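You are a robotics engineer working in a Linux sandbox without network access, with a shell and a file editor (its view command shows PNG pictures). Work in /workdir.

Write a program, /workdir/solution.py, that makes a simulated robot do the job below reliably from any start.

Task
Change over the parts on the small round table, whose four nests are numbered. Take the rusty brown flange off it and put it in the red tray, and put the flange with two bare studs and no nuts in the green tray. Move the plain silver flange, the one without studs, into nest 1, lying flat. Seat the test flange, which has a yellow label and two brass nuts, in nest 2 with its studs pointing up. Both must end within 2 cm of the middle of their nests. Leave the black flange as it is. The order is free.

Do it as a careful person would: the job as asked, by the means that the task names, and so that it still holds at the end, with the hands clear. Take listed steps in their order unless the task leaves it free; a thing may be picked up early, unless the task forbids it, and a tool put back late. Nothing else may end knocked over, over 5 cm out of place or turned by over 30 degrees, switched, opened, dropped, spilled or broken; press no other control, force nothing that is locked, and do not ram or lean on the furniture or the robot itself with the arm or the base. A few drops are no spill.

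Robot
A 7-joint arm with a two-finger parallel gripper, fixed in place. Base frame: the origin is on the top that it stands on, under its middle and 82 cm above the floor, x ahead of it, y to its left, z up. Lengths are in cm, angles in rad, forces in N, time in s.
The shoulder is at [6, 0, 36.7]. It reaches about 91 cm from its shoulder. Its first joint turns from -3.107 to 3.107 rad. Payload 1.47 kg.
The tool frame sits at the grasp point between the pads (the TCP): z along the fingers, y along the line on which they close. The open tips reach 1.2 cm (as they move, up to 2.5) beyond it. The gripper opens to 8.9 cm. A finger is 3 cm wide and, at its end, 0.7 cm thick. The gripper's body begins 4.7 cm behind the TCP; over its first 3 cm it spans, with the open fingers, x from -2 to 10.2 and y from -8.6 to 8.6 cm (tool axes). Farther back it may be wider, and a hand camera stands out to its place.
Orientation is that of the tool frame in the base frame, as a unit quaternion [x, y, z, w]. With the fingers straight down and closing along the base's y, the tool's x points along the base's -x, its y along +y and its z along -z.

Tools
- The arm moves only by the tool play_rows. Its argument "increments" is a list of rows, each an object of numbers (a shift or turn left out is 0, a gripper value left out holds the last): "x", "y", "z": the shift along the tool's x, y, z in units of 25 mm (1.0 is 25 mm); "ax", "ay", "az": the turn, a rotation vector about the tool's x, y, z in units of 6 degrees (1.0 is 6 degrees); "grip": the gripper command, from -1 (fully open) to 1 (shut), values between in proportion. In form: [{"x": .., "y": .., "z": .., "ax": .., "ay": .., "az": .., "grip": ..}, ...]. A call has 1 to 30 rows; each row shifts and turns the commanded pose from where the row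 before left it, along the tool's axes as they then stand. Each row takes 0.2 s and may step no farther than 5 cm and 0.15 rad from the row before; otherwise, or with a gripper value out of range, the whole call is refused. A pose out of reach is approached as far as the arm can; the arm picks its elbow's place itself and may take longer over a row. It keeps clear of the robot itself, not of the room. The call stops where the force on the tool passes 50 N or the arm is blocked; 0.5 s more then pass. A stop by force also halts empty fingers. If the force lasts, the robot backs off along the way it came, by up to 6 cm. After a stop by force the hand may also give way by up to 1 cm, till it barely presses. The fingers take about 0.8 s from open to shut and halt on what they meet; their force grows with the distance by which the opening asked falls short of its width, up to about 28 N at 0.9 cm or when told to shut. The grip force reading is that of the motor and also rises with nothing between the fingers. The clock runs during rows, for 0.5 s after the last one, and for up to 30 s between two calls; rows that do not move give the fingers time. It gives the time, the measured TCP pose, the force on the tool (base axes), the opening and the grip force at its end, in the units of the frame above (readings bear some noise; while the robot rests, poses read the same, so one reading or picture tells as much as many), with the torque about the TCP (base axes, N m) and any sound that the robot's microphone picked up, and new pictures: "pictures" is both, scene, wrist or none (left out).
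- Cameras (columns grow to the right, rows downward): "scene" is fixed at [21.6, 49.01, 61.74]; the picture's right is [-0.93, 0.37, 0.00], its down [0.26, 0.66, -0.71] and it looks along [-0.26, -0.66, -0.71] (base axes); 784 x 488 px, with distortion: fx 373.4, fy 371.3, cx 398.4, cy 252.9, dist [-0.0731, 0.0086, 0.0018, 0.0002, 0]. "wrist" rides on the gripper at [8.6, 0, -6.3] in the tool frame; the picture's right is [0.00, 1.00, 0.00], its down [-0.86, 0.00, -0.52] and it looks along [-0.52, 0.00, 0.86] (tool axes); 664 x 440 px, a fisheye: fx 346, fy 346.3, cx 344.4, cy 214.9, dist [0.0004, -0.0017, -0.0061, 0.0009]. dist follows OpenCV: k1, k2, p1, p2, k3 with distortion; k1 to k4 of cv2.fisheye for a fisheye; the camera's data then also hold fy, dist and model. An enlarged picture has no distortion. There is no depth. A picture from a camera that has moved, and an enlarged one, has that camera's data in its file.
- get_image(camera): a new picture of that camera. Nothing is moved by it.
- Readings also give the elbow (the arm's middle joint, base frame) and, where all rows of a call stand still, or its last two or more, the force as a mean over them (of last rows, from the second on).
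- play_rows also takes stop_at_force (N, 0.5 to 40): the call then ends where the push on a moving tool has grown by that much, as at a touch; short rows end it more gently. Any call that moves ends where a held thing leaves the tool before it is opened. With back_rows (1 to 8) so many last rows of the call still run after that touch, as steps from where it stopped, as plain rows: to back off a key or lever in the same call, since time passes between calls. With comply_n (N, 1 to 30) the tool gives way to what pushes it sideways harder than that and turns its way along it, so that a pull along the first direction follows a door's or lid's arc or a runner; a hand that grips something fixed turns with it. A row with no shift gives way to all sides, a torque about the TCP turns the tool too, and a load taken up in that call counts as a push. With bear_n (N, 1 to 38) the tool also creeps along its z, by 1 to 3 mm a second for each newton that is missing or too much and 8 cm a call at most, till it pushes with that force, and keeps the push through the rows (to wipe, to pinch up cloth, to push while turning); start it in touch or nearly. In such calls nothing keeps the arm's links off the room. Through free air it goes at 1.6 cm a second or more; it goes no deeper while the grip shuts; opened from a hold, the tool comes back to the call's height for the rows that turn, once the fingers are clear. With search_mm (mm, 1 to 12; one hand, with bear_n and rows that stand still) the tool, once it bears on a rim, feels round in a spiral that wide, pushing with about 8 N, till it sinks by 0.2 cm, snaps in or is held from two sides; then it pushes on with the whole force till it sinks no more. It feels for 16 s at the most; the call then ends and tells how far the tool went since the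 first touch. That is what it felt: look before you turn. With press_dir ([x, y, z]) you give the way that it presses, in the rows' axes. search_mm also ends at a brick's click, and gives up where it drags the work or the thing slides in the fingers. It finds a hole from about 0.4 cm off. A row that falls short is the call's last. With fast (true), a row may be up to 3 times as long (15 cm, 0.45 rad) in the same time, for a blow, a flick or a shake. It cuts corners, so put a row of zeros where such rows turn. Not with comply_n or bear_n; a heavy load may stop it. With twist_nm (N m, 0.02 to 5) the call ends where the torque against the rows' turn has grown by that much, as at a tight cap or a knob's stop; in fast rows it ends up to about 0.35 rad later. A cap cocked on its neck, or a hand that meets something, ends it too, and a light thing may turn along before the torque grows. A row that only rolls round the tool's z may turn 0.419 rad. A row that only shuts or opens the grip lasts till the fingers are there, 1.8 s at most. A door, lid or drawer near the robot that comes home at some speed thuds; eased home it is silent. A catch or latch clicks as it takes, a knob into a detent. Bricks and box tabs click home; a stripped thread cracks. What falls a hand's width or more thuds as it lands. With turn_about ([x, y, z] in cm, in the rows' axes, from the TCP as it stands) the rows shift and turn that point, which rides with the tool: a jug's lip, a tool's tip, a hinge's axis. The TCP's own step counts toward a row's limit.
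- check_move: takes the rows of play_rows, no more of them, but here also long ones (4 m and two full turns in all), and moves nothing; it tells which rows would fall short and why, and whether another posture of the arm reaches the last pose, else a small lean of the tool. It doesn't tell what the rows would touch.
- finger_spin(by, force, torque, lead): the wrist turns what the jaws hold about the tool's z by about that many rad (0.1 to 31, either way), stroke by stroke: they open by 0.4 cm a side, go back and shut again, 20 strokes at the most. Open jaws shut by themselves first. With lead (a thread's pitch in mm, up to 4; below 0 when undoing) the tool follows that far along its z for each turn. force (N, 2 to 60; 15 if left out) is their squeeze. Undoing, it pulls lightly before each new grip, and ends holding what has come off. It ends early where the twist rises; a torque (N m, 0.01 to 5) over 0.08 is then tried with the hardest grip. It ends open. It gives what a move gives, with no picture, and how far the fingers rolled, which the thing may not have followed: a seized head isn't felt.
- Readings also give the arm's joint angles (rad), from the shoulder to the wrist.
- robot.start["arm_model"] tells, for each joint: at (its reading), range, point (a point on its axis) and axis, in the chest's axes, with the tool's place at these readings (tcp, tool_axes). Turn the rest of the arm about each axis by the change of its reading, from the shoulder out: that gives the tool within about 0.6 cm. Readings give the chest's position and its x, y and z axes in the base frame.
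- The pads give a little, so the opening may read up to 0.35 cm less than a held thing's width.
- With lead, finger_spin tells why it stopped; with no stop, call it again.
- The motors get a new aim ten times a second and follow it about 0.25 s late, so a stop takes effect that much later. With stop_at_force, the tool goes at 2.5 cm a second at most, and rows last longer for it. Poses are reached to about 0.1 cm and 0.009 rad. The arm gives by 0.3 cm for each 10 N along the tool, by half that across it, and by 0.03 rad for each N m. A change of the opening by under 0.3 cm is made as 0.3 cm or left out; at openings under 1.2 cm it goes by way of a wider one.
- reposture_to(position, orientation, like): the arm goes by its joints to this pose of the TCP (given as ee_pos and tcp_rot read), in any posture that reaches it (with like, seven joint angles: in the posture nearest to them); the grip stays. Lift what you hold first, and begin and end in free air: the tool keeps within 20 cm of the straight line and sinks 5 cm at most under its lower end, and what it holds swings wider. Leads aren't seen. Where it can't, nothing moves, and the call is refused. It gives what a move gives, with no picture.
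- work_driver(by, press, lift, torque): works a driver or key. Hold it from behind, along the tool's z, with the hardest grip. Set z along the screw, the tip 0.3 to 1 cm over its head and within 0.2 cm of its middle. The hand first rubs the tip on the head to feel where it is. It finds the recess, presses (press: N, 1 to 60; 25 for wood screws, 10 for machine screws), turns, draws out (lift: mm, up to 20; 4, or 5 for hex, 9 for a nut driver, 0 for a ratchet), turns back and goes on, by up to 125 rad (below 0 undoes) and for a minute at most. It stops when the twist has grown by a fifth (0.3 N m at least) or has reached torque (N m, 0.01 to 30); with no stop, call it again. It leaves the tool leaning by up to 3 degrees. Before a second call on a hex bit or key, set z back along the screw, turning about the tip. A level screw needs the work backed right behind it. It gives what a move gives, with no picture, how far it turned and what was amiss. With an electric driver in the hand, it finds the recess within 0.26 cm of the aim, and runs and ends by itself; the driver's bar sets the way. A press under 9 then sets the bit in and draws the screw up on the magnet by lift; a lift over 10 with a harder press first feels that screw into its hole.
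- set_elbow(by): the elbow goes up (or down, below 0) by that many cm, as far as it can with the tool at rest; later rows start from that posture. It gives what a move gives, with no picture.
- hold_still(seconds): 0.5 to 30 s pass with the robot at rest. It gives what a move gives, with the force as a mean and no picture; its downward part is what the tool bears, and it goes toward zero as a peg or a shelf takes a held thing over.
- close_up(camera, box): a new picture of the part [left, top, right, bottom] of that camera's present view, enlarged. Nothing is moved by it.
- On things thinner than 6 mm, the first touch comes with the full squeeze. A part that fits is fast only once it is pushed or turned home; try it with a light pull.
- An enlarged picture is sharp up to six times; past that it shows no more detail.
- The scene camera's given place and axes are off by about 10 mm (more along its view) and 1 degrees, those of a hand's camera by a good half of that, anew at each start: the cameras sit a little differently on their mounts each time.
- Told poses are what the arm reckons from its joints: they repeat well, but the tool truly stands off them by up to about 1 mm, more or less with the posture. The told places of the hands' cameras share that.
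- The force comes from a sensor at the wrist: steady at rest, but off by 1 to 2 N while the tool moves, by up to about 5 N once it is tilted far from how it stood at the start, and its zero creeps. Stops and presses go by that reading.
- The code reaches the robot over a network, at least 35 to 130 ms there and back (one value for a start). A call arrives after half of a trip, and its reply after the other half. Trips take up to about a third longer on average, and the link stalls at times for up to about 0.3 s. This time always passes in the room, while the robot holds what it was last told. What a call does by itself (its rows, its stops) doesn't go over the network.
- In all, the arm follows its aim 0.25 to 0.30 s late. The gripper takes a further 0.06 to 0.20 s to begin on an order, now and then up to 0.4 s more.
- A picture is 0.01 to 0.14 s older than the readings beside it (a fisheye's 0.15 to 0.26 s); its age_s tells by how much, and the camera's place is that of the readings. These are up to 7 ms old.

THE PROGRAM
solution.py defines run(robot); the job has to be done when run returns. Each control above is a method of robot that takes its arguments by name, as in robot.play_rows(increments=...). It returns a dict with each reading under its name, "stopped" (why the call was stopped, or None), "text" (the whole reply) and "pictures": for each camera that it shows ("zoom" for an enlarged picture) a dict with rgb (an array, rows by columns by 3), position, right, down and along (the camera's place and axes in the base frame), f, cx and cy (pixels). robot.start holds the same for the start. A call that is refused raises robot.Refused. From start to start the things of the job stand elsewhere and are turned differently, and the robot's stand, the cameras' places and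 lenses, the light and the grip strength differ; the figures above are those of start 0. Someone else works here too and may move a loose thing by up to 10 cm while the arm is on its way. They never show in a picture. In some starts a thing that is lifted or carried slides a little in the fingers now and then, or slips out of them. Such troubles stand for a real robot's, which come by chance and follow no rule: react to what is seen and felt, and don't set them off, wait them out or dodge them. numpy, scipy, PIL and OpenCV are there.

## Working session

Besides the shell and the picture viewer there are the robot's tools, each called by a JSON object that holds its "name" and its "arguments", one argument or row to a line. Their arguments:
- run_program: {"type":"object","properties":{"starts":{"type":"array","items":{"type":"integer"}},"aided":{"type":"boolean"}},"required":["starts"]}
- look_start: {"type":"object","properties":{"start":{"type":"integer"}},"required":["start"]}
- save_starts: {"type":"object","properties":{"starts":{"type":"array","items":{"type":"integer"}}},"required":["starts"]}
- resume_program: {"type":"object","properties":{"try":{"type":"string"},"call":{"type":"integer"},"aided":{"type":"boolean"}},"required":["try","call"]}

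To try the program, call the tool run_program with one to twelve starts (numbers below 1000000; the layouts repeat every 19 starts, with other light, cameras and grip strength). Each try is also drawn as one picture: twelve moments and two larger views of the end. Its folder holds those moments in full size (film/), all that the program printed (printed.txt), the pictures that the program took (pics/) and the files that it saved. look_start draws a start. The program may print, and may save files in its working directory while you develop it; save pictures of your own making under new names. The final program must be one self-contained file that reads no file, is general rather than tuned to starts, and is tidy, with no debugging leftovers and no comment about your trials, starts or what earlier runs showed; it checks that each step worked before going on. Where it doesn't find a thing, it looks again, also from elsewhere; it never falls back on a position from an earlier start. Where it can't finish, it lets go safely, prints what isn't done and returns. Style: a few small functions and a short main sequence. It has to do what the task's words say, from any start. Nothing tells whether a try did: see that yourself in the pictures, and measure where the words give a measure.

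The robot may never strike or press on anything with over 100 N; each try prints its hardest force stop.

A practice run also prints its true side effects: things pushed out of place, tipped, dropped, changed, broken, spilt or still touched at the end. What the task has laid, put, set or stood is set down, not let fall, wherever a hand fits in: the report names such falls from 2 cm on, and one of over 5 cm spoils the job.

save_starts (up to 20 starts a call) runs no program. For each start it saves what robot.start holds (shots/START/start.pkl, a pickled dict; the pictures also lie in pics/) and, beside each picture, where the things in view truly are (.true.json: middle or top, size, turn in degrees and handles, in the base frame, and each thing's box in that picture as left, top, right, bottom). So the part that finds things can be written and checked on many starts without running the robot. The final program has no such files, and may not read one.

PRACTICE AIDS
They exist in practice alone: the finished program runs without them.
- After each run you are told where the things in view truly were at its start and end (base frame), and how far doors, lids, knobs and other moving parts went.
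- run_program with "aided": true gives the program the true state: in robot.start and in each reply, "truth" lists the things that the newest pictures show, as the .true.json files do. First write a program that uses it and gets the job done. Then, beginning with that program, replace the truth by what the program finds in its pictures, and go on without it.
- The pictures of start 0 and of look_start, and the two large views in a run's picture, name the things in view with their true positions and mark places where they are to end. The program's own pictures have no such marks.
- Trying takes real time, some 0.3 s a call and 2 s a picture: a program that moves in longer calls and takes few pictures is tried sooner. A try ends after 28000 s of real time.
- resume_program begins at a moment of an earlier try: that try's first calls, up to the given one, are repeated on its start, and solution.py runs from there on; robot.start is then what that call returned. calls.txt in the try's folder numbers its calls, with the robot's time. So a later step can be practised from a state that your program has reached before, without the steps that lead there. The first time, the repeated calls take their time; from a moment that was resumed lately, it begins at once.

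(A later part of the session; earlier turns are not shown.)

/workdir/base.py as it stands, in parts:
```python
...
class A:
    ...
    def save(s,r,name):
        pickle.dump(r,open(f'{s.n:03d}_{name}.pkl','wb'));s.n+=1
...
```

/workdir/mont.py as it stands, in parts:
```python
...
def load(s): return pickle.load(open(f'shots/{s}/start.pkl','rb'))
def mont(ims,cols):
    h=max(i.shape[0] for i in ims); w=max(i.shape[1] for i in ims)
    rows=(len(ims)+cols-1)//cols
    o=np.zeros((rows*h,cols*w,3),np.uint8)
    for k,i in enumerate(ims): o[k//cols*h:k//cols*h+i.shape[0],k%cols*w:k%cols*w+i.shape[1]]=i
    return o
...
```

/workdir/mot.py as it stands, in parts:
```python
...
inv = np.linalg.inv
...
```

```bash
cd /workdir && cat aided.py && cat dev.py mont.py && cat base.py
```

```text
NAMES={'rusty flange':'rusty','zinc-plated flange':'plain','bare studded flange':'bare','studded test flange':'test','blackened flange':'black'}
def absorb(S,truth):
    for t in truth or []:
        n=t['name']
        if n in NAMES:
            S.flanges[NAMES[n]]=flat(*t['centre'][:2],t['centre'][2]-t['size'][2]/2,np.radians(t['yaw']))
        if n=='round table nest one': S.table=flat(*t['top'],np.radians(t['yaw']))@inv(nest(np.eye(4),1))
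        if n=='red scrap tray': S.trays['red']=flat(*(t.get('top') or t['centre'])[:2],0,np.radians(t['yaw']))
        if n=='green tray': S.trays['green']=flat(*(t.get('top') or t['centre'])[:2],0,np.radians(t['yaw']))
def run(robot):
    import pickle
    arm=Arm(robot);S=Scene();absorb(S,robot.start['truth']);log=[]
    def look(tag):
        v=arm.look();absorb(S,arm.truth);log.append(dict(tag=tag,pic=v.data,truth=arm.truth,pose=arm.pose,opening=arm.state['opening']))
    def rel(kind):
        t=[t for t in arm.truth if NAMES.get(t['name'])==kind]
        g=inv(arm.pose)@S.flanges[kind]
        return f"{g[:3,3].round(2)} yaw {np.degrees(heading(g)):.0f} tilt {t[0]['tilt'] if t else None} open {arm.state['opening']} F {arm.state['force']} ff {arm.state['finger_force']}"
    arm.move(raised(arm.pose,40-arm.pose[2,3]))
    b=bearing(arm.pose)
    arm.unwind(flat(*SHOULDER[:2],0,b)@flat(40,0,40,0)@DOWN);print(arm.state['joint angles'])
    try:
      for side in (-1.2,0,1.2):
        arm.travel(viewpoint(S.table[:3,3],33,side),25);look('table')
      for kind,goal in (('rusty','red'),('bare','green'),('plain',1),('test',2)):
        if goal in TRAYS:
            if goal not in S.trays: arm.travel(viewpoint([5,-38,0],45),25);look('search')
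            arm.travel(viewpoint(S.trays[goal][:3,3],40),25);look('tray '+goal)
        for k in range(3):
            if kind not in S.flanges: arm.travel(viewpoint([0,36,0],40),25);look('search')
            vp=viewpoint(S.flanges[kind][:3,3],22)
            if vp is None: print('no view');break
            arm.travel(vp,20);look('flange '+kind)
            g,c=S.picking(kind,goal)
            if g is None: print(kind,'no grasp');break
            print(kind,'grasp cost',round(c,2),g[:3,3].round(1),'side',round(np.degrees(wrap(heading(g)-bearing(g)))),'tilt',round(np.degrees(np.arcsin(g[2,0]))),'d',round(np.degrees(wrap(heading(g)-heading(S.flanges[kind])))))
            f0=S.flanges[kind].copy()
            arm.grip(8.2);arm.travel(raised(g,6),18);look('hover '+kind)
            if np.linalg.norm(S.flanges[kind][:3,3]-f0[:3,3])>.3: print('MOVED',f0[:3,3],S.flanges[kind][:3,3]);continue
            arm.move(raised(g,1),2,stop_at_force=4);look('low '+kind)
            if np.linalg.norm(S.flanges[kind][:3,3]-f0[:3,3])>.3: print('MOVED low',f0[:3,3],S.flanges[kind][:3,3]);continue
            arm.move(g,.25,stop_at_force=4);print('  err',(arm.pose-g)[:3,3].round(2),arm.state['joint angles'])
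            arm.grip(0);print('  shut',arm.state['opening'],arm.state['force'],(arm.pose-g)[:3,3].round(2))
            hold=inv(g)@flat(*f0[:3,3],heading(f0))
            arm.move(raised(g,4),1);look('held '+kind);print('  lifted',rel(kind))
            p,c=S.placing(kind,goal,hold);print('  place cost',round(c,2),p[:3,3].round(1),'side',round(np.degrees(wrap(heading(p)-bearing(p)))))
            if not arm.travel(raised(p,8),19): 
                look('lost '+kind);print('  LOST?',rel(kind),S.flanges[kind][:3,3],arm.state['text'])
                if arm.state['opening']<6: arm.grip(9);continue
            look('held '+kind);print('  carried',rel(kind))
            p,c=S.placing(kind,goal,hold)
            arm.move(raised(p,1),2,stop_at_force=4);look('held '+kind);print('  low',rel(kind))
            arm.move(raised(p,-.8),.12,stop_at_force=3);print('  set',(arm.pose-p)[:3,3].round(2))
            arm.grip(8.2);arm.move(raised(p,8),2)
            arm.travel(viewpoint(p[:3,3]-[0,0,2],22),15);look('done '+kind);print('  done',S.flanges[kind][:3,3],(p@hold)[:3,3].round(1),[t['tilt'] for t in arm.truth if NAMES.get(t['name'])==kind])
            break
      arm.travel(viewpoint(S.table[:3,3],33),25);look('table')
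    finally: pickle.dump(log,open('log.pkl','wb'))
from base import *
from mont import mont
import glob,json
def L(f):
    r=pickle.load(open(f,'rb'));return list(r['pictures'].values())[0]
def rect(c,ctr,half,z,res):
    n=int(round(2*half/res));g=(np.arange(n)-(n-1)/2)*res
    X,Y=np.meshgrid(ctr[0]+g,ctr[1]-g)
    uv=project(c,np.stack([X,Y,np.full_like(X,z)],-1)).astype(np.float32)
    return cv2.remap(c['rgb'],uv[...,0],uv[...,1],cv2.INTER_CUBIC)
def grid(im,half,res,step=1):
    im=im.copy();n=im.shape[0];o=im.copy()
    for k in range(-int(half),int(half)+1,step):
        p=int(round((n-1)/2+k/res));col=(255,0,0) if k%5==0 else (0,255,255)
        cv2.line(o,(p,0),(p,n),col,1);cv2.line(o,(0,p),(n,p),col,1)
    return cv2.addWeighted(im,.75,o,.25,0)
def W(f,im): cv2.imwrite('v/'+f+'.png',im[...,::-1] if im.ndim==3 else im)
import pickle,numpy as np,cv2,json,sys
def load(s): return pickle.load(open(f'shots/{s}/start.pkl','rb'))
def mont(ims,cols):
    h=max(i.shape[0] for i in ims); w=max(i.shape[1] for i in ims)
    rows=(len(ims)+cols-1)//cols
    o=np.zeros((rows*h,cols*w,3),np.uint8)
    for k,i in enumerate(ims): o[k//cols*h:k//cols*h+i.shape[0],k%cols*w:k%cols*w+i.shape[1]]=i
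    return o
if __name__=='__main__':
  for g in range(0,19,4):
    ims=[]
    for s in range(g,min(g+4,19)):
        d=load(s)
        for c in('scene','wrist'):
            im=d['pictures'][c]['rgb'][...,::-1].copy()
            cv2.putText(im,str(s),(5,25),0,1,(0,255,255),2); ims.append(im)
    cv2.imwrite(f'v/m{g}.png',mont(ims,2))
import numpy as np, cv2, pickle
from scipy.spatial.transform import Rotation as Rot
def down(yaw):
    c,s=np.cos(yaw),np.sin(yaw)
    return np.array([[c,s,0],[s,-c,0],[0,0,-1.]])
def pose(r): return np.array(r['ee_pos'],float),Rot.from_quat(r['tcp_rot']).as_matrix()
def rows_to(p0,R0,p1,R1,step=4.5,turn=0.14,grip=None):
    rv=Rot.from_matrix(R0.T@R1).as_rotvec()
    n=int(max(1,np.ceil(np.linalg.norm(p1-p0)/step),np.ceil(np.linalg.norm(rv)/turn)))
    rows=[];R=R0
    for i in range(n):
        d=R.T@(p1-p0)/n/2.5;a=np.degrees(rv/n)/6
        row=dict(x=d[0],y=d[1],z=d[2],ax=a[0],ay=a[1],az=a[2])
        row={k:float(v) for k,v in row.items()}
        if grip is not None: row['grip']=grip
        rows.append(row);R=R@Rot.from_rotvec(rv/n).as_matrix()
    return rows
class A:
    def __init__(s,robot): s.robot=robot;s.r=robot.start;s.n=0
    def go(s,p,R,step=4.5,grip=None,**kw):
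        rows=rows_to(*pose(s.r),np.array(p,float),R,step=step,grip=grip)
        for i in range(0,len(rows),30):
            s.r=s.robot.play_rows(increments=rows[i:i+30],**kw)
        return s.r
    def save(s,r,name):
        pickle.dump(r,open(f'{s.n:03d}_{name}.pkl','wb'));s.n+=1
    def pic(s,cam,name=''):
        r=s.robot.get_image(camera=cam);s.save(r,cam+name);return r
    def zoom(s,cam,box,name=''):
        r=s.robot.close_up(camera=cam,box=[int(b) for b in box]);s.save(r,'z'+cam+name);return r
def project(c,P):
    P=np.asarray(P,float)-c['position'];x=P@c['right'];y=P@c['down'];z=P@c['along']
    m=c.get('model');fy=c.get('fy',c['f'])
    if m=='fisheye':
        r=np.hypot(x,y)+1e-9;t=np.arctan2(r,z);k=c['dist'];t2=t*t
        s=t*(1+t2*(k[0]+t2*(k[1]+t2*(k[2]+t2*k[3]))))/r;a,b=x*s,y*s
    else:
        a,b=x/z,y/z
        if m=='radial':
            k1,k2,p1,p2,k3=c['dist'];r2=a*a+b*b;g=1+r2*(k1+r2*(k2+r2*k3))
            a,b=a*g+2*p1*a*b+p2*(r2+2*a*a),b*g+p1*(r2+2*b*b)+2*p2*a*b
    return np.stack([c['cx']+c['f']*a,c['cy']+fy*b],-1)
```

View /workdir/start0/pics/000_scene.png

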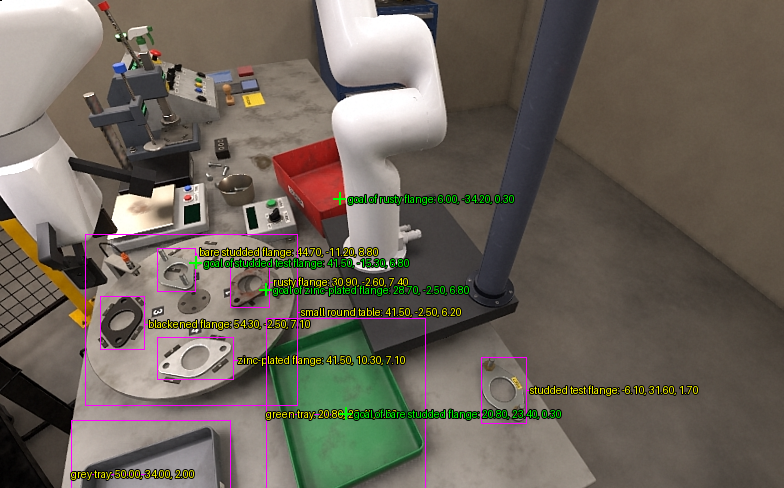

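```bash
cd /workdir && python -c "
import pickle,numpy as np,cv2
from mont import mont
for s in (0,7):
    log=pickle.load(open(f'runs/006_start{s}/log.pkl','rb'))
    print(s,[(i,l['tag']) for i,l in enumerate(log)])
log=pickle.load(open(f'runs/006_start3/log.pkl','rb'))
print([(i,l['tag']) for i,l in enumerate(log)])
print({k:(v if k!='rgb' else v.shape) for k,v in log[0]['pic'].items()})
print(log[0]['truth'])
ims=[]
for i,l in enumerate(log[:12]):
    im=l['pic']['rgb'][...,::-1].copy();cv2.putText(im,f'{i} '+l['tag'],(5,25),0,.8,(0,255,255),2);ims.append(im)
cv2.imwrite('v/a.png',mont(ims,3))
"
```

```text
0 [(0, 'table'), (1, 'table'), (2, 'table'), (3, 'tray red'), (4, 'flange rusty'), (5, 'hover rusty'), (6, 'low rusty'), (7, 'held rusty'), (8, 'held rusty'), (9, 'held rusty'), (10, 'done rusty'), (11, 'tray green'), (12, 'flange bare'), (13, 'hover bare'), (14, 'low bare'), (15, 'held bare'), (16, 'held bare'), (17, 'held bare'), (18, 'done bare'), (19, 'flange plain'), (20, 'hover plain'), (21, 'low plain'), (22, 'held plain'), (23, 'held plain'), (24, 'held plain'), (25, 'done plain'), (26, 'flange test'), (27, 'hover test'), (28, 'low test'), (29, 'held test'), (30, 'held test'), (31, 'held test'), (32, 'done test'), (33, 'table')]
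7 [(0, 'table'), (1, 'table'), (2, 'table'), (3, 'tray red'), (4, 'flange rusty'), (5, 'hover rusty'), (6, 'low rusty'), (7, 'held rusty'), (8, 'lost rusty'), (9, 'flange rusty'), (10, 'hover rusty'), (11, 'low rusty'), (12, 'held rusty'), (13, 'held rusty'), (14, 'held rusty'), (15, 'done rusty'), (16, 'tray green'), (17, 'flange bare'), (18, 'hover bare'), (19, 'low bare'), (20, 'held bare'), (21, 'held bare'), (22, 'held bare'), (23, 'done bare'), (24, 'flange plain'), (25, 'hover plain'), (26, 'low plain'), (27, 'held plain'), (28, 'held plain'), (29, 'held plain'), (30, 'done plain'), (31, 'flange test'), (32, 'hover test'), (33, 'low test'), (34, 'held test'), (35, 'held test'), (36, 'held test'), (37, 'done test'), (38, 'table')]
[(0, 'table'), (1, 'table'), (2, 'table'), (3, 'tray red'), (4, 'flange rusty'), (5, 'hover rusty'), (6, 'low rusty'), (7, 'held rusty'), (8, 'held rusty'), (9, 'held rusty'), (10, 'done rusty'), (11, 'tray green'), (12, 'flange bare'), (13, 'hover bare'), (14, 'low bare'), (15, 'held bare'), (16, 'held bare'), (17, 'held bare'), (18, 'done bare'), (19, 'flange plain'), (20, 'hover plain'), (21, 'low plain'), (22, 'held plain'), (23, 'held plain'), (24, 'held plain'), (25, 'done plain'), (26, 'flange test'), (27, 'hover test'), (28, 'low test'), (29, 'held test'), (30, 'held test'), (31, 'held test'), (32, 'done test'), (33, 'table')]
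{'position': array([51.7 ,  8.11, 36.65]), 'right': array([-0.6737, -0.739 ,  0.0034]), 'down': array([-0.6296,  0.5764,  0.5209]), 'along': array([-0.3869,  0.3488, -0.8536]), 'f': 346.0, 'cx': 344.4, 'cy': 214.9, 'fy': 346.3, 'dist': array([ 0.0004, -0.0017, -0.0061,  0.0009]), 'model': 'fisheye', 'age_s': 0.205, 'rgb': (440, 664, 3)}
[{'name': 'rusty flange', 'centre': [28.4, 19.0, 7.4], 'size': [11.8, 7.1, 0.6], 'yaw': -18.0, 'tilt': 5, 'foot_top_z': [6.7, 8.1]}, {'name': 'red scrap tray', 'top': [7.1, -30.6, 0.3], 'size': [28.4, 20.4], 'yaw': -162.0}, {'name': 'zinc-plated flange', 'centre': [38.1, 32.6, 7.1], 'size': [11.8, 7.1, 0.6], 'yaw': 180.0, 'tilt': 0, 'foot_top_z': [6.8, 7.4]}, {'name': 'round table nest one', 'top': [28.7, 17.5, 6.8], 'size': [12.8, 8.0], 'yaw': -90.0}, {'name': 'bare studded flange', 'centre': [42.0, 3.9, 8.7], 'size': [11.8, 7.1, 3.4], 'yaw': -77.0, 'tilt': 3, 'foot_top_z': [6.7, 10.8]}, {'name': 'green tray', 'top': [23.9, 39.9, 0.3], 'size': [24.4, 17.4], 'yaw': -82.0}, {'name': 'studded test flange', 'centre': [0.1, 41.2, 1.7], 'size': [11.8, 7.1, 3.4], 'yaw': -90.0, 'tilt': 0, 'foot_top_z': [0.0, 3.4]}, {'name': 'round table nest two', 'top': [41.5, 4.7, 6.8], 'size': [12.8, 8.0], 'yaw': 0.0}, {'name': 'blackened flange', 'centre': [54.3, 17.5, 7.1], 'size': [11.8, 7.1, 0.6], 'yaw': 90.0, 'tilt': 0, 'foot_top_z': [6.8, 7.4]}, {'name': 'small round table', 'centre': [41.5, 17.5, 6.2], 'moves': 'turns', 'axis': [0.0, 0.0, 1.0], 'pivot': [41.5, 17.5, 6.0], 'now': -0.0, 'shut_open': [0.0, 360.0]}, {'name': 'round table power switch', 'centre': [23.1, -4.8, 5.2], 'handles': [[23.1, -4.8, 5.8]], 'moves': 'turns', 'axis': [0.0, 0.0, -1.0], 'pivot': [23.1, -4.8, 4.0], 'now': 0.0, 'shut_open': [0.0, 90.0]}, {'name': 'round table index button',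 'centre': [23.1, -10.9, 4.5], 'moves': 'slides', 'axis': [0.0, 0.0, -1.0], 'now': -0.0, 'shut_open': [0.0, 0.4]}, {'name': 'scale pan', 'centre': [54.2, -20.0, 4.9], 'moves': 'slides', 'axis': [0.0, 0.0, -1.0], 'now': -0.0, 'shut_open': [0.0, 0.8]}, {'name': 'counting scale', 'centre': [50.7, -20.0, 1.8], 'size': [19.0, 22.5, 3.6], 'yaw': -90.0, 'tilt': 0, 'foot_top_z': [0.0, 3.6]}, {'name': 'scale power button', 'centre': [43.6, -22.2, 4.1], 'moves': 'slides', 'axis': [0.0, 0.0, -1.0], 'now': -0.0, 'shut_open': [0.0, 0.4]}, {'name': 'green tray', 'centre': [23.9, 39.9, 2.0], 'size': [26.0, 19.0, 4.0], 'yaw': -82.0, 'tilt': 0, 'foot_top_z': [0.0, 4.0]}]
```

View /workdir/v/a.png

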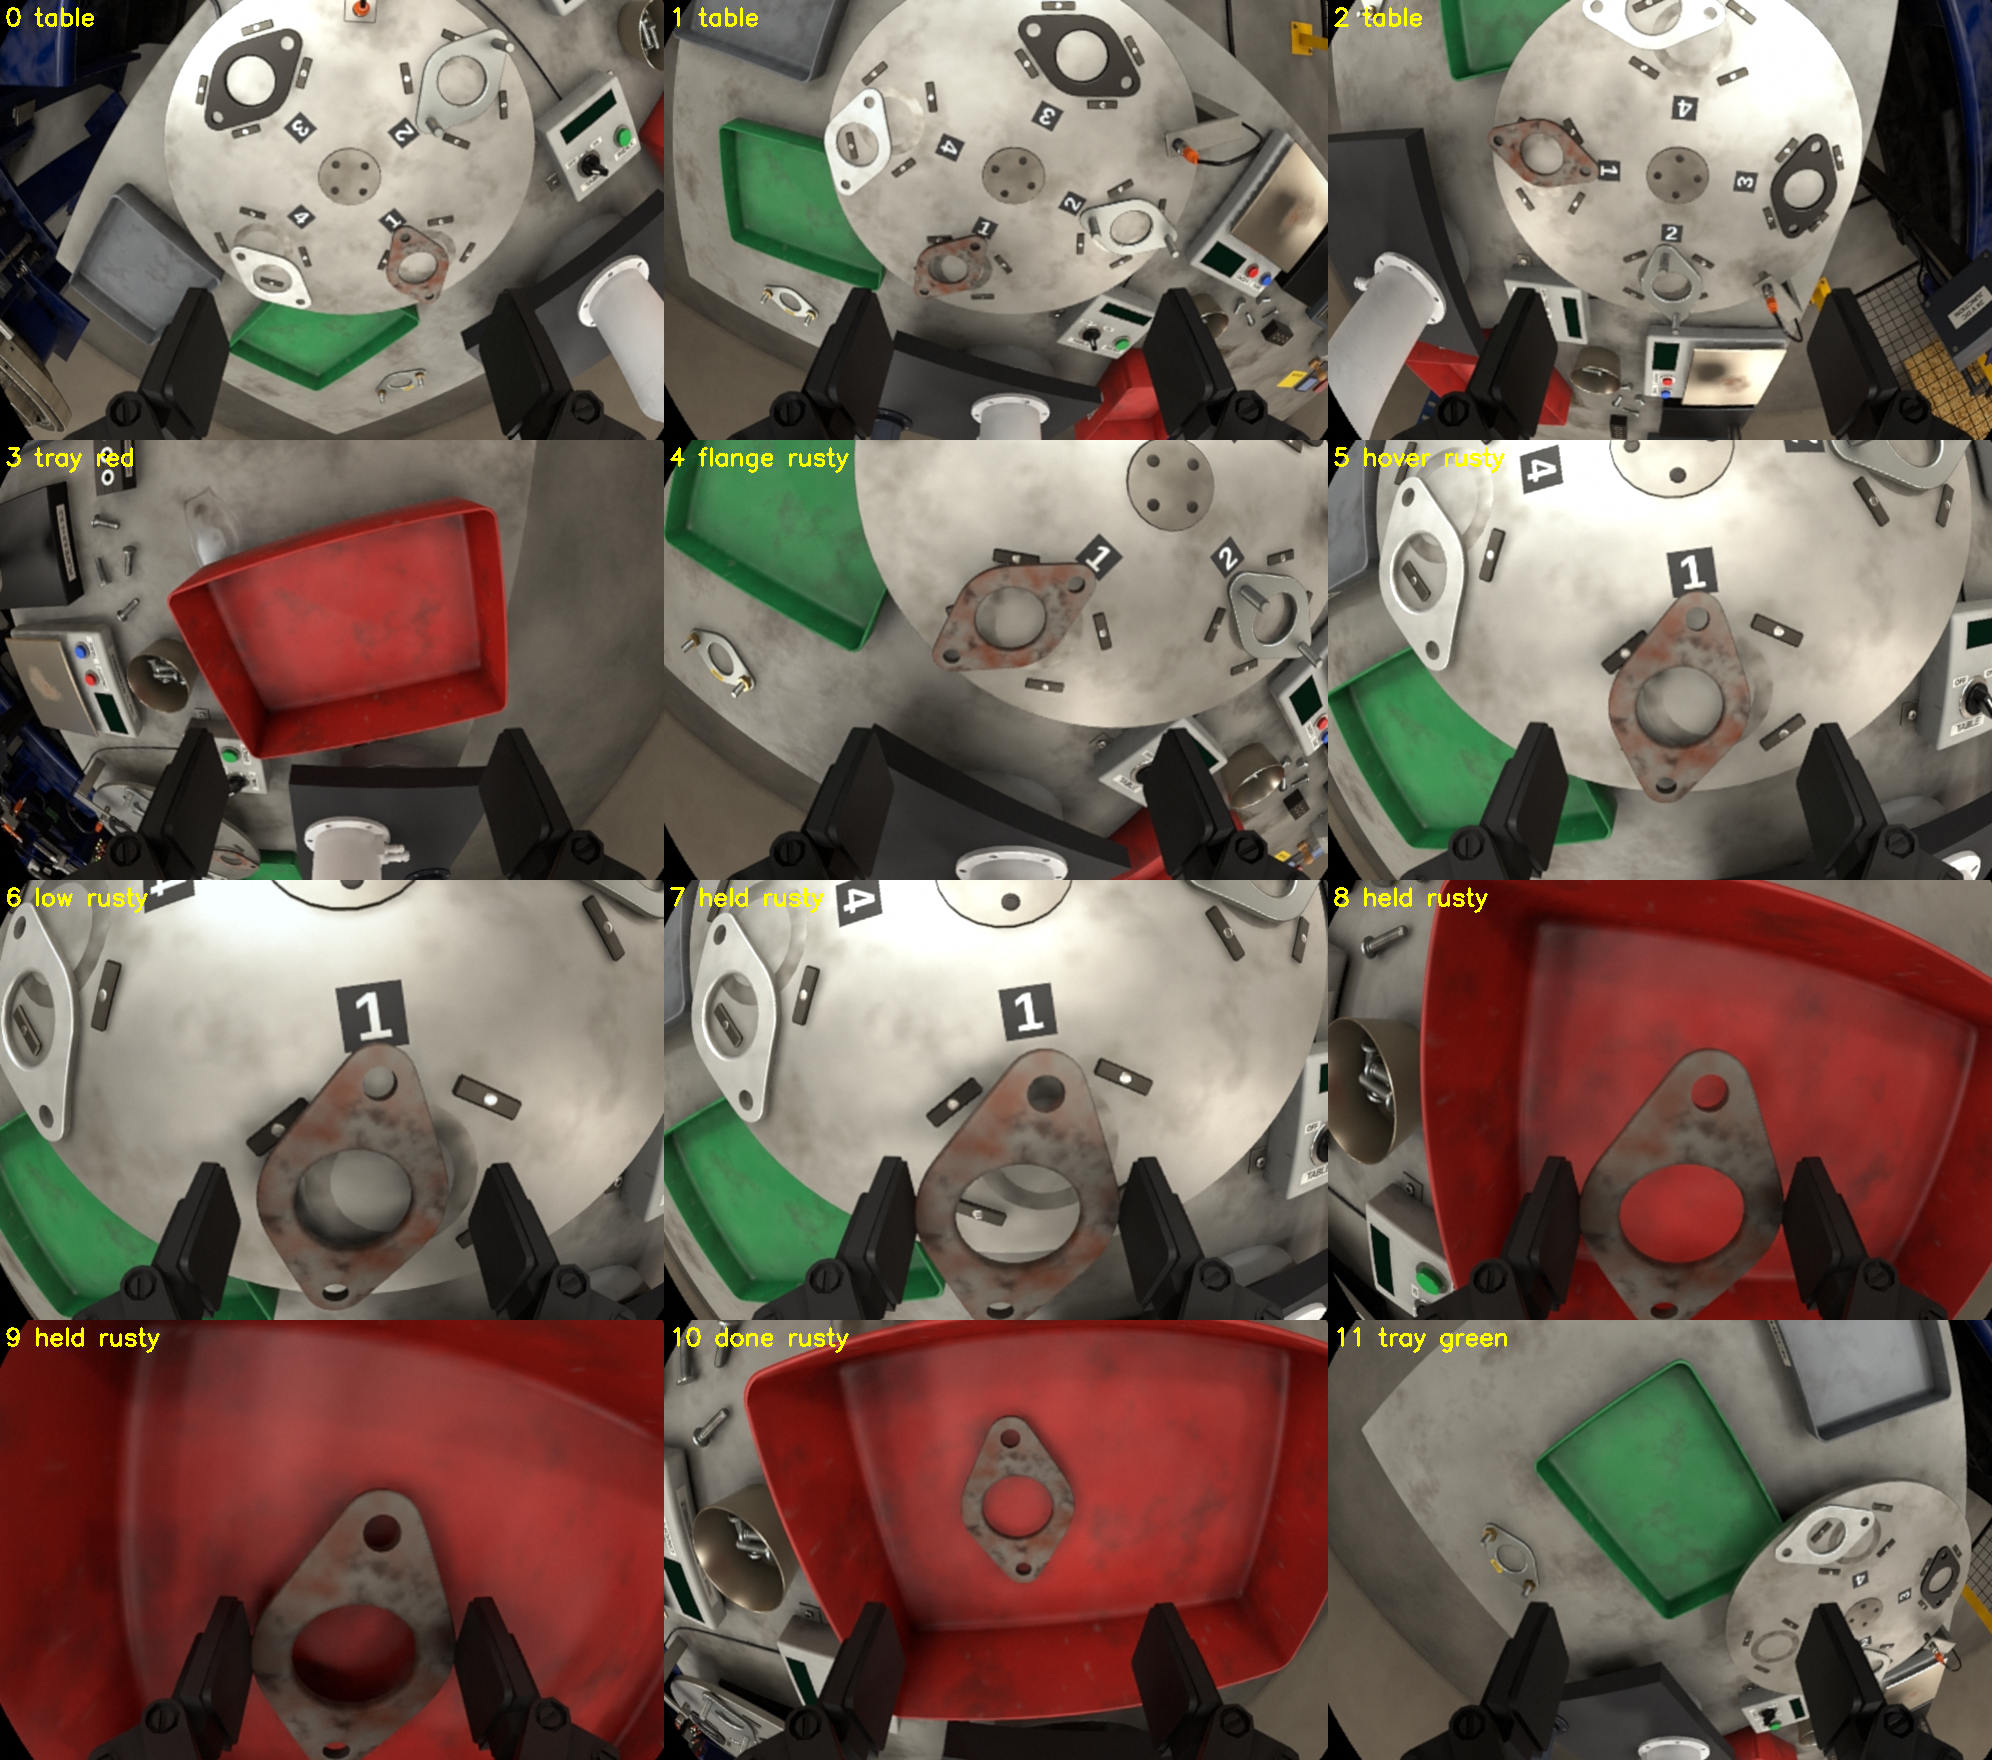

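```bash
cd /workdir && mkdir -p src && cat > src/a_geo.py <<'EOF'
"""Changes over the flanges on the round table. Lengths are in cm, angles in rad, poses are 4x4 matrices."""
import itertools

import cv2
import numpy as np
from numpy.linalg import inv, norm
from scipy.spatial.transform import Rotation

# The parts. A flange's origin is the middle of its underside, with x along it; the table's x points to nest 1.
TABLE_Z, TABLE_R, NEST_R, TAG_R, TAG_SIZE, HUB_R, HUB_HEIGHT = 6.8, 19.0, 12.8, 6.6, 2.2, 3.0, 0.3
BLOCK_AT, BLOCK_SIZE, BLOCK_HEIGHT = (3.77, 2.84), (2.8, 0.7), 0.4
THICK, BODY_R, BORE_R, END_R, STUD_X, STUD_R, STUD_TOP = 0.6, 3.55, 2.28, 1.3, 4.6, 0.5, 3.4
FLANK = np.arcsin((BODY_R - END_R) / STUD_X)
TRAYS, TRAY_FLOOR = {"red": (30.0, 22.0, 9.0), "green": (26.0, 19.0, 4.0)}, 0.4
UP = np.array([0.0, 0.0, 1.0])


# ---------------------------------------------------------------- geometry

def frame(position=(0, 0, 0), rotvec=(0, 0, 0)):
    pose = np.eye(4)
    pose[:3, :3], pose[:3, 3] = Rotation.from_rotvec(rotvec).as_matrix(), position
    return pose


def flat(x=0, y=0, z=0, yaw=0):
    return frame((x, y, z), (0, 0, yaw))


def apply(pose, points):
    return np.asarray(points) @ np.swapaxes(pose[..., :3, :3], -1, -2) + pose[..., None, :3, 3]


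def wrap(angle):
    return (angle + np.pi) % (2 * np.pi) - np.pi


def heading(pose):
    return np.arctan2(pose[..., 1, 0], pose[..., 0, 0])


def raised(pose, height):
    return flat(z=height) @ pose


def grid(length, width, step):
    x, y = np.meshgrid(*[np.linspace(-size / 2, size / 2, round(size / step) + 1) for size in (length, width)])
    return np.stack([x, y, 0 * x], -1)


def loop(corners, step):
    """A closed polygon as short segments, an array of shape (n, 2, 3)."""
    corners = np.vstack([corners, corners[:1]])
    way = np.r_[0, np.cumsum(norm(np.diff(corners, axis=0), axis=1))]
    count = round(way[-1] / step)
    at = (np.arange(count)[:, None] + [0.5, 0.55]) * way[-1] / count
    return np.stack([np.interp(at, way, corners[:, i]) for i in range(3)], -1)


def circle(radius, centre=(0, 0, 0), step=0.3):
    angles = np.radians(np.arange(360))
    return loop(radius * np.c_[np.cos(angles), np.sin(angles), 0 * angles] + centre, step)


def rectangle(length, width, step=0.3):
    return loop(np.array([[1, 1, 0], [-1, 1, 0], [-1, -1, 0], [1, -1, 0]]) * [length / 2, width / 2, 0], step)


def nest(number):
    return flat(yaw=(number - 1) * np.pi / 2) @ flat(NEST_R, yaw=np.pi / 2)


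def tag(number):
    return nest(number) @ flat(y=NEST_R - TAG_R)


def flange_outline():
    ends = [circle(END_R, (x, 0, 0), 0.05) for x in (-STUD_X, STUD_X)]
    points = np.vstack([circle(BODY_R, step=0.05), *ends])[:, 0]
    return loop(points[cv2.convexHull(points[:, :2].astype("f4"), returnPoints=False)[:, 0]], 0.3)


STUDS = np.array([[-STUD_X, 0, 0], [STUD_X, 0, 0]])
FLANGE = np.vstack([flange_outline(), circle(BORE_R)[:, ::-1]])
BLOCKS = np.vstack([apply(nest(n) @ flat(i * BLOCK_AT[0], j * BLOCK_AT[1], 0, -i * j * FLANK), rectangle(*BLOCK_SIZE, 0.35))
                    for n in (1, 2, 3, 4) for i in (-1, 1) for j in (-1, 1)])
RINGS = np.vstack([circle(TABLE_R, step=0.6), circle(HUB_R, HUB_HEIGHT * UP)])
TAGS = np.vstack([apply(tag(n), rectangle(TAG_SIZE, TAG_SIZE, 0.275)) for n in (1, 2, 3, 4)])


def facing(walls, eye):
    return np.cross(walls[:, 1] - walls[:, 0], eye - walls[:, 0])[:, 2] < 0


def table_edges(eye):
    return np.vstack([RINGS, TAGS, BLOCKS + ~facing(BLOCKS, eye)[:, None, None] * BLOCK_HEIGHT * UP])


def flange_edges(eye):
    return np.vstack([FLANGE + THICK * UP, FLANGE[facing(FLANGE, eye)]])


def hole_edges(eye):
    return np.vstack([circle(0.55, stud + THICK * UP, 0.15) for stud in STUDS])


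def stud_edges(eye):
    parts = [circle(STUD_R, stud + STUD_TOP * UP, 0.15) for stud in STUDS]
    for stud, side in itertools.product(STUDS, (-STUD_R, STUD_R)):
        across = np.cross(eye - stud, UP)
        parts.append(stud + side * across / norm(across) + (np.arange(1.5, 3.2, 0.15)[:, None, None] + [[0], [0.02]]) * UP)
    return np.vstack(parts)
EOF
cat > src/b_see.py <<'EOF'


# ---------------------------------------------------------------- seeing

def edge_tensor(image):
    """Per pixel, the products xx, xy and yy of the colour gradient, in units of the picture's grain."""
    smooth = cv2.GaussianBlur(np.sqrt(np.atleast_3d(image).astype("f4") + 10), None, 0.7)
    x, y = (np.atleast_3d(cv2.Sobel(smooth, -1, *order)) for order in ((1, 0), (0, 1)))
    tensor = np.dstack([(x * x).sum(-1), (x * y).sum(-1), (y * y).sum(-1)])
    return tensor / EPS

EPS=3.0

class View:
    """A picture with its camera; mount corrects the camera's told pose."""

    def __init__(self, picture, mount=np.eye(4)):
        self.lens, self.rgb, self.tensor = picture, picture["rgb"], edge_tensor(picture["rgb"])
        self.told = np.eye(4)
        self.told[:3] = np.transpose([picture[key] for key in ("right", "down", "along", "position")])
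        self.pose = self.told @ mount

    def project(self, points):
        lens = self.lens
        x, y, z = np.moveaxis((points - self.pose[:3, 3]) @ self.pose[:3, :3], -1, 0)
        r = np.hypot(x, y) + 1e-9
        angle, k = np.arctan2(r, z), lens.get("dist", np.zeros(4))
        if lens.get("model") == "fisheye":
            bent = angle * np.polyval([*k[3::-1], 1], np.minimum(angle, 1.2) ** 2)
        else:
            bent = np.tan(np.minimum(angle, 1.1))
            bent = bent * np.polyval([k[1], k[0], 1], bent ** 2)
        return np.stack([lens["cx"] + lens["f"] * bent * x / r, lens["cy"] + lens.get("fy", lens["f"]) * bent * y / r], -1)

    def sample(self, image, points):
        return cv2.remap(image, self.project(points).astype("f4"), None, cv2.INTER_LINEAR)

    def eye(self, pose):
        return (inv(pose) @ self.pose)[:3, 3]

    def edges_near(self, segments, reach):
        """For each segment: its pixel, its normal, the way along that to the edge beside it, and how sure that is."""
        pixels, ahead = np.moveaxis(self.project(segments), 1, 0)
        normals = (ahead - pixels)[:, ::-1] * [1, -1] / (norm(ahead - pixels, axis=1, keepdims=True) + 1e-9)
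        steps = np.linspace(-3, 3, 25) * reach
        probes = pixels[:, None] + steps[:, None] * normals[:, None]
        xx, xy, yy = np.moveaxis(cv2.remap(self.tensor, probes.astype("f4"), None, cv2.INTER_CUBIC), -1, 0)
        across = xx * normals[:, :1] ** 2 + 2 * xy * normals[:, :1] * normals[:, 1:] + yy * normals[:, 1:] ** 2
        peaks = (across >= np.roll(across, 1, 1)) & (across >= np.roll(across, -1, 1))
        weights = peaks * np.clip(across / (abs(xx + yy) + 1), 0, 1) ** 3 * np.exp(-0.5 * (steps / reach) ** 2)
        return pixels, normals, weights @ steps / (weights.sum(1) + 1e-9), weights.max(1)

    def support(self, model, pose):
        """The share of the model's edges that the picture shows at this pose."""
        return self.edges_near(apply(pose, model(self.eye(pose))), 1.2)[3].mean()


def fit(views, model, pose_in, spread, reaches=(4, 4, 3, 3, 2, 2, 1.5, 1.5, 1, 1)):
    """The parameters x, of about the given spread, with which pose_in(x, view) lays the model on the pictures' edges."""
    x, nudge = np.zeros(len(spread)), 1e-4 * np.eye(len(spread))
    for reach in reaches:
        rows, wanted = [np.diag(2 * reach / np.array(spread))], [-2 * reach * x / spread]
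        for view in views:
            pose = pose_in(x, view)
            segments = model(view.eye(pose))
            pixels, normals, offsets, weights = view.edges_near(apply(pose, segments), reach)
            moved = view.project(apply(np.array([pose_in(x + d, view) for d in nudge]), segments[:, 0]))
            rows.append(((moved - pixels) * normals).sum(-1).T / 1e-4 * np.sqrt(weights)[:, None])
            wanted.append(offsets * np.sqrt(weights))
        x = x + np.linalg.lstsq(np.vstack(rows), np.concatenate(wanted), rcond=None)[0]
    return x


def refine(views, model, pose, spread, **options):
    x = fit(views, model, lambda x, _: pose @ frame(x[:3], x[3:]), spread, **options)
    return pose @ frame(x[:3], x[3:])


def matches(view, segments, centre, size, yaws, count=1, image=None):
    """The best level poses of an outline within a square around centre, the best first."""
    cell, span = 0.3, int(norm(segments[..., :2], axis=-1).max() / 0.3) + 2
    points = grid(*[2 * cell * (round(size / 2 / cell) + span)] * 2, cell) + centre
    pixels = cv2.resize(view.project(points).astype("f4"), None, fx=3, fy=3)
    plan = cv2.remap(view.rgb if image is None else image, pixels, None, cv2.INTER_LINEAR, borderMode=cv2.BORDER_REPLICATE)
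    xx, xy, yy = np.moveaxis(edge_tensor(plan), -1, 0)
    seen = ((pixels > 0) & (pixels < view.rgb.shape[1::-1])).all(-1)
    field = np.dstack([xx - yy, 2 * xy]) * (seen / (xx + yy + 1))[..., None].astype("f4")
    field = cv2.resize(cv2.GaussianBlur(field, None, 1.2), points.shape[1::-1], interpolation=cv2.INTER_AREA)
    scores = []
    for yaw in yaws:
        turned = apply(flat(yaw=yaw), segments)
        column, row = (np.round(turned[:, 0, :2] / cell).astype(int) + span).T
        angle = 2 * np.arctan2(*(turned[:, 1] - turned[:, 0]).T[1::-1])
        template = np.zeros((2 * span + 1, 2 * span + 1, 2), "f4")
        np.add.at(template, (row, column), -np.c_[np.cos(angle), np.sin(angle)] / len(segments))
        scores.append(cv2.matchTemplate(field, template, cv2.TM_CCORR))
    best, turn = np.max(scores, 0), np.argmax(scores, 0)
    peaks = np.argwhere(best == cv2.dilate(best, np.ones((13, 13))))
    peaks = peaks[np.argsort(-best[tuple(peaks.T)])[:count]]
    return [(flat(*points[r + span, c + span], yaws[turn[r, c]]),best[r,c]) for r, c in peaks]
EOF
cat > lib.py <<'EOF'
import pickle,glob,json,time,os
for f in sorted(glob.glob('/workdir/src/[a-y]_*.py')): exec(compile(open(f).read(),f,'exec'))
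from mont import mont,load
np.set_printoptions(precision=2,suppress=True,linewidth=160)
NAMES={'rusty flange':'rusty','zinc-plated flange':'plain','bare studded flange':'bare','studded test flange':'test','blackened flange':'black'}
def tr(truth):
    o={}
    for t in truth or []:
        n=t['name']
        if n in NAMES: o[NAMES[n]]=flat(*t['centre'][:2],t['centre'][2]-t['size'][2]/2,np.radians(t['yaw']));o['tilt '+NAMES[n]]=t['tilt']
        if n=='round table nest one': o['table']=flat(*t['top'],np.radians(t['yaw']))@inv(nest(1))
        if n=='red scrap tray': o['red']=flat(*(t.get('top') or t['centre'])[:2],0,np.radians(t['yaw']))
        if n=='green tray': o['green']=flat(*(t.get('top') or t['centre'])[:2],0,np.radians(t['yaw']))
    return o
def draw(view,segs,im=None,k=1,col=(0,255,0)):
    if im is None: im=cv2.resize(view.rgb,None,fx=k,fy=k,interpolation=cv2.INTER_CUBIC)
    for p in view.project(segs[:,0]):
        x,y=np.round((p+.5)*k-.5).astype(int)
        if 0<=x<im.shape[1] and 0<=y<im.shape[0]: im[y:y+1+(k>1),x:x+1+(k>1)]=col
    return im
def W(f,im): cv2.imwrite('/workdir/v/'+f+'.png',im[...,::-1] if im.ndim==3 else im)
def dpose(a,b,sym=np.pi):
    return np.r_[a[:3,3]-b[:3,3],np.degrees((heading(a)-heading(b)+sym/2)%sym-sym/2)]
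EOF
cat > t1.py <<'EOF'
from lib import *
for s in range(0,38):
    d=load(s);T=None
    for f in glob.glob(f'shots/{s}/pics/*.true.json')+glob.glob(f'shots/{s}/*.true.json'):
        j=json.load(open(f));j=j if isinstance(j,list) else j.get('things',j)
        T=tr(j).get('table',T)
    out=[]
    for c in ('scene','wrist'):
        v=View(d['pictures'][c]);t=time.time()
        m=matches(v,RINGS,(30,0,TABLE_Z),150,[0],2)
        out.append(f"{c} {dpose(m[0][0],T)[:2]} {m[0][1]:.2f} {m[1][1]:.2f} {time.time()-t:.1f}s")
    print(s,out,d['chest position'],np.round(d['pictures']['scene']['position']))
EOF
python t1.py
```

```text
0 ['scene [ 0.5 -2. ] 0.57 0.22 0.5s', 'wrist [ 0.5 -0.2] 0.42 0.18 0.4s'] [0.02, -0.0, 36.71] [22. 49. 62.]
1 ['scene [-0.1 -0.2] 0.64 0.15 0.4s', 'wrist [ 0.2 -0.2] 0.66 0.17 0.4s'] [-0.0, 0.02, 36.7] [ 39. -49.  77.]
2 ['scene [-0.7 -1.4] 0.57 0.18 0.4s', 'wrist [-0.1  0.1] 0.31 0.15 0.4s'] [0.01, 0.02, 36.68] [ 40. -49.  77.]
3 ['scene [-2.5 -2.2] 0.39 0.16 0.4s', 'wrist [-0.4  0.8] 0.51 0.17 0.4s'] [-0.01, 0.03, 36.72] [ 39. -49.  77.]
4 ['scene [-1.6  1.3] 0.48 0.23 0.4s', 'wrist [0.2 0.4] 0.31 0.16 0.4s'] [0.03, -0.0, 36.69] [ 22. -49.  77.]
5 ['scene [-0.1 -0.4] 0.38 0.18 0.4s', 'wrist [-0.4 -1.3] 0.45 0.18 0.5s'] [0.01, 0.01, 36.69] [40. 64. 77.]
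6 ['scene [ 0.5 -1. ] 0.39 0.18 0.4s', 'wrist [-0.4  0.2] 0.43 0.16 0.4s'] [-0.0, 0.02, 36.7] [ 40. -49.  77.]
7 ['scene [-2.2 -0.7] 0.50 0.21 0.3s', 'wrist [0.5 0.2] 0.34 0.17 0.4s'] [0.0, -0.0, 36.71] [ 40. -64.  61.]
8 ['scene [1.1 0.2] 0.62 0.20 0.3s', 'wrist [-0.1  0.2] 0.23 0.16 0.5s'] [0.01, -0.0, 36.72] [ 5. 64. 62.]
9 ['scene [-1.3  0.7] 0.62 0.20 0.4s', 'wrist [-0.4 -0.8] 0.34 0.17 0.4s'] [0.01, -0.0, 36.7] [22. 64. 77.]
10 ['scene [-0.1 -1.1] 0.60 0.17 0.4s', 'wrist [ 0.2 -0.5] 0.37 0.14 0.4s'] [0.01, 0.03, 36.68] [39. 64. 78.]
11 ['scene [-0.1 -0.7] 0.49 0.22 0.4s', 'wrist [-0.4 -1.3] 0.22 0.14 0.4s'] [0.02, 0.01, 36.71] [ 5. 64. 77.]
12 ['scene [2.  0.6] 0.44 0.16 0.4s', 'wrist [-0.1 -0.3] 0.29 0.13 0.4s'] [0.0, -0.01, 36.7] [39. 64. 62.]
13 ['scene [-0.55 -0.35] 0.42 0.20 0.4s', 'wrist [0.95 0.25] 0.43 0.18 0.4s'] [-0.0, -0.01, 36.7] [41. 64. 62.]
14 ['scene [-1.  -0.3] 0.33 0.16 0.5s', 'wrist [0.2 0.6] 0.57 0.15 0.3s'] [-0.0, -0.0, 36.71] [40. 64. 61.]
15 ['scene [-1.6  0.1] 0.79 0.20 0.4s', 'wrist [0.5 0.1] 0.60 0.17 0.4s'] [0.0, -0.0, 36.69] [22. 64. 77.]
16 ['scene [ 1.2 -3.5] 0.37 0.18 0.3s', 'wrist [ 0.  -0.2] 0.55 0.16 0.3s'] [0.01, -0.01, 36.69] [ 6. 49. 77.]
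17 ['scene [-0.1  1.1] 0.34 0.20 0.4s', 'wrist [-0.1 -0.4] 0.41 0.17 0.3s'] [-0.02, 0.03, 36.72] [40. 49. 62.]
18 ['scene [0.8 2. ] 0.45 0.19 0.4s', 'wrist [-0.1 -0.1] 0.42 0.18 0.4s'] [-0.01, -0.01, 36.68] [ 6. 50. 61.]
19 ['scene [-0.1 -1.7] 0.25 0.24 0.3s', 'wrist [-0.1 -0.5] 0.43 0.18 0.4s'] [-0.02, -0.01, 36.71] [ 6. 49. 62.]
20 ['scene [ 0.5 -1.4] 0.36 0.20 0.4s', 'wrist [-0.1 -0.5] 0.31 0.14 0.3s'] [-0.0, 0.01, 36.71] [40. 64. 61.]
21 ['scene [-2.5  0.1] 0.55 0.18 0.3s', 'wrist [ 0.2 -1.1] 0.30 0.16 0.4s'] [-0.01, 0.01, 36.71] [40. 64. 61.]
22 ['scene [-0.4 -1.6] 0.50 0.15 0.3s', 'wrist [ 0.2 -1. ] 0.25 0.15 0.4s'] [-0.0, 0.0, 36.7] [39. 49. 77.]
23 ['scene [ 0.5 -1.4] 0.60 0.17 0.4s', 'wrist [ 0.2 -0.5] 0.46 0.16 0.4s'] [-0.01, -0.03, 36.69] [ 39. -64.  77.]
24 ['scene [-0.4  0.2] 0.61 0.20 0.3s', 'wrist [0.2 0.2] 0.32 0.20 0.3s'] [-0.0, -0.01, 36.71] [40. 64. 77.]
25 ['scene [0.5 1.7] 0.62 0.17 0.4s', 'wrist [-0.4 -0.4] 0.45 0.18 0.4s'] [0.01, -0.01, 36.69] [ 6. 50. 61.]
26 ['scene [-1.6  0.5] 0.54 0.20 0.3s', 'wrist [ 0.2 -0.4] 0.45 0.19 0.3s'] [-0.01, -0.01, 36.7] [22. 64. 77.]
27 ['scene [-1.6 -0.1] 0.65 0.20 0.3s', 'wrist [0.8 0.2] 0.52 0.18 0.3s'] [0.02, 0.01, 36.67] [ 5. 64. 62.]
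28 ['scene [-1.   0.1] 0.56 0.21 0.3s', 'wrist [-0.1  0.4] 0.39 0.17 0.3s'] [0.0, 0.0, 36.68] [22. 64. 77.]
29 ['scene [ 0.8 -1.7] 0.47 0.16 0.3s', 'wrist [-0.4 -0.8] 0.32 0.14 0.3s'] [0.01, -0.0, 36.7] [40. 64. 78.]
30 ['scene [1.1 0.5] 0.32 0.17 0.3s', 'wrist [-0.1  0.2] 0.25 0.17 0.3s'] [0.01, -0.0, 36.71] [40. 64. 61.]
31 ['scene [0.2 0.9] 0.42 0.22 0.4s', 'wrist [ 1.1 -0.6] 0.56 0.16 0.3s'] [0.01, 0.0, 36.71] [23. 64. 62.]
32 ['scene [-1.75 -0.05] 0.64 0.19 0.3s', 'wrist [-0.85 -1.25] 0.57 0.16 0.3s'] [-0.0, -0.01, 36.7] [41. 64. 62.]
33 ['scene [1.4 0.3] 0.38 0.15 0.3s', 'wrist [-0.1 -0. ] 0.53 0.16 0.4s'] [0.0, -0.01, 36.71] [40. 64. 61.]
34 ['scene [-1.9  1. ] 0.68 0.21 0.4s', 'wrist [ 0.5 -0.5] 0.52 0.15 0.3s'] [0.01, -0.0, 36.72] [ 5. 49. 61.]
35 ['scene [-0.3  0.4] 0.44 0.14 0.3s', 'wrist [-0.6 -0.5] 0.62 0.15 0.3s'] [0.0, -0.02, 36.69] [  6. -49.  61.]
36 ['scene [0.8 0.5] 0.67 0.19 0.3s', 'wrist [-1.   0.2] 0.42 0.16 0.3s'] [0.01, 0.01, 36.69] [40. 64. 62.]
37 ['scene [-0.1 -0.7] 0.38 0.19 0.4s', 'wrist [0.2 0.8] 0.36 0.20 0.4s'] [-0.0, 0.0, 36.69] [ 5. 64. 77.]
```

```bash
cd /workdir && sed -i 's/^from scipy.spatial.transform import Rotation/from scipy.optimize import least_squares\nfrom scipy.spatial.transform import Rotation/' src/a_geo.py && cat > src/c_table.py <<'EOF'


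def table_in(view, near, size):
    """The table's pose in one picture, up to quarter turns, and the share of its edges that show."""
    centre = matches(view, RINGS, [*near[:2], TABLE_Z], size, [0])[0][0][:3, 3]
    pose = matches(view, table_edges(view.eye(flat(*centre))), centre, 3, np.radians(np.arange(0, 90, 2)))[0][0]
    pose = refine([view], table_edges, pose, [1, 1, 1, 0.03, 0.03, 0.05])
    return pose, view.support(table_edges, pose)


def calibrate(views, poses):
    """The hand camera's mount error and the level table pose that make all views of the table agree."""
    first = flat(*poses[0][:2, 3], TABLE_Z, heading(poses[0]))
    marks = BLOCKS[::8, 0]

    def misfit(x):
        mount, table, errors = frame(x[:3], x[3:6]), first @ flat(x[6], x[7], 0, x[8]), [x[:6] * [1, 1, 1, 50, 50, 50]]
        for view, pose in zip(views, poses):
            quarter = flat(yaw=np.round((heading(table) - heading(pose)) / (np.pi / 2)) * np.pi / 2)
            shown = view.pose @ inv(view.told @ mount) @ table
            errors.append((view.project(apply(shown, marks)) - view.project(apply(pose @ quarter, marks))).ravel())
        return np.concatenate(errors)

    x = least_squares(misfit, np.zeros(9), x_scale="jac").x
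    print('   resid',np.std(misfit(x)[6:]).round(2))
    return frame(x[:3], x[3:6]), first @ flat(x[6], x[7], 0, x[8])


def digit(number):
    glyph = np.zeros((45, 45), "u1")
    cv2.putText(glyph, str(number), (8, 36), cv2.FONT_HERSHEY_SIMPLEX, 1.4, 255, 5)
    return cv2.GaussianBlur(glyph, None, 1.5)[5:-5, 7:-7]


def numbered(views, table):
    """The table pose, turned by the quarter with which its tags read 1, 2, 3, 4."""
    def legibility(pose):
        patches = [(n, view.sample(view.rgb[..., 1].copy(), apply(pose @ tag(n), grid(TAG_SIZE, TAG_SIZE, 0.05)[::-1])))
                   for view in views for n in (1, 2, 3, 4)]
        return sum(max(cv2.matchTemplate(patch, digit(n), cv2.TM_CCOEFF_NORMED).max(), 0) ** 3 for n, patch in patches)
    print('   digits',np.round([legibility(table @ flat(yaw=k * np.pi / 2)) for k in range(4)],1))
    return max((table @ flat(yaw=k * np.pi / 2) for k in range(4)), key=legibility)
EOF
cat > t2.py <<'EOF'
from lib import *
ims=[];pp=[]
for s in (0,3,7,10):
    log=pickle.load(open(f'runs/006_start{s}/log.pkl','rb'))
    T=tr(log[0]['truth'])['table']
    views=[View(l['pic']) for l in log[:3]];t=time.time()
    r=[table_in(v,T[:3,3]+[2,-1,0],12) for v in views]
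    for p,sc in r: print(dpose(p,T,np.pi/2),round(sc,2))
    m,tab=calibrate(views,[p for p,_ in r])
    views=[View(l['pic'],m) for l in log[:3]]
    tab=numbered(views,tab)
    print(s,dpose(tab,T,2*np.pi),m[:3,3],np.degrees(Rotation.from_matrix(m[:3,:3]).as_rotvec()),[round(v.support(table_edges,tab),2) for v in views],round(time.time()-t,1))
    np.save(f'runs/006_start{s}/mount.npy',m)
    ims.append(draw(views[1],apply(tab,table_edges(views[1].eye(tab))),k=2)[:700,200:1150])
    pp+=[views[1].sample(views[1].rgb[...,1].copy(),apply(tab@tag(n),grid(2.2,2.2,.05)[::-1])) for n in (1,2,3,4)]
W('a',mont(ims,2))
W('b',cv2.resize(np.hstack(pp+[np.pad(digit(n),((5,5),(7,7))) for n in (1,2,3,4)]),None,fx=2,fy=2))
EOF
python t2.py
```

```text
[ 0.03  0.76  0.   -0.41] 0.65
[-0.65  0.32 -0.02 -0.42] 0.66
[-0.48 -0.51 -0.06 -0.45] 0.63
   resid 0.12
   digits [1.8 2.3 5.5 2. ]
0 [ 0.02  0.04  0.   -0.46] [ 0.15 -0.03 -0.33] [0.96 0.12 0.11] [np.float64(0.64), np.float64(0.66), np.float64(0.63)] 0.6
[-0.49 -0.4  -0.05  0.01] 0.72
[ 0.13 -0.38 -0.07  0.  ] 0.7
[ 0.34  0.17 -0.09  0.02] 0.67
   resid 0.09
   digits [1.8 2.5 7.1 2. ]
3 [-0.19  0.06  0.   -0.1 ] [-0.28  0.23 -0.  ] [ 0.21 -0.43 -0.13] [np.float64(0.72), np.float64(0.7), np.float64(0.67)] 0.5
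[-0.87  0.07 -0.81  0.13] 0.73
[-0.45 -0.86 -0.85  0.13] 0.74
[ 0.55 -0.82 -0.84  0.11] 0.72
   resid 0.09
   digits [1.6 2.4 5.9 1.7]
7 [ 0.02 -0.1   0.    0.02] [-0.46  0.04 -1.08] [ 0.44 -0.02  0.1 ] [np.float64(0.73), np.float64(0.74), np.float64(0.71)] 0.5
[ 0.74  0.33 -0.34 -0.04] 0.67
[ 0.11  0.64 -0.33 -0.01] 0.68
[-0.47  0.19 -0.32 -0.04] 0.64
   resid 0.14
   digits [2.  2.4 5.9 1.7]
10 [0.17 0.01 0.   0.1 ] [ 0.23  0.08 -0.35] [0.01 0.67 0.26] [np.float64(0.67), np.float64(0.68), np.float64(0.64)] 0.5
```

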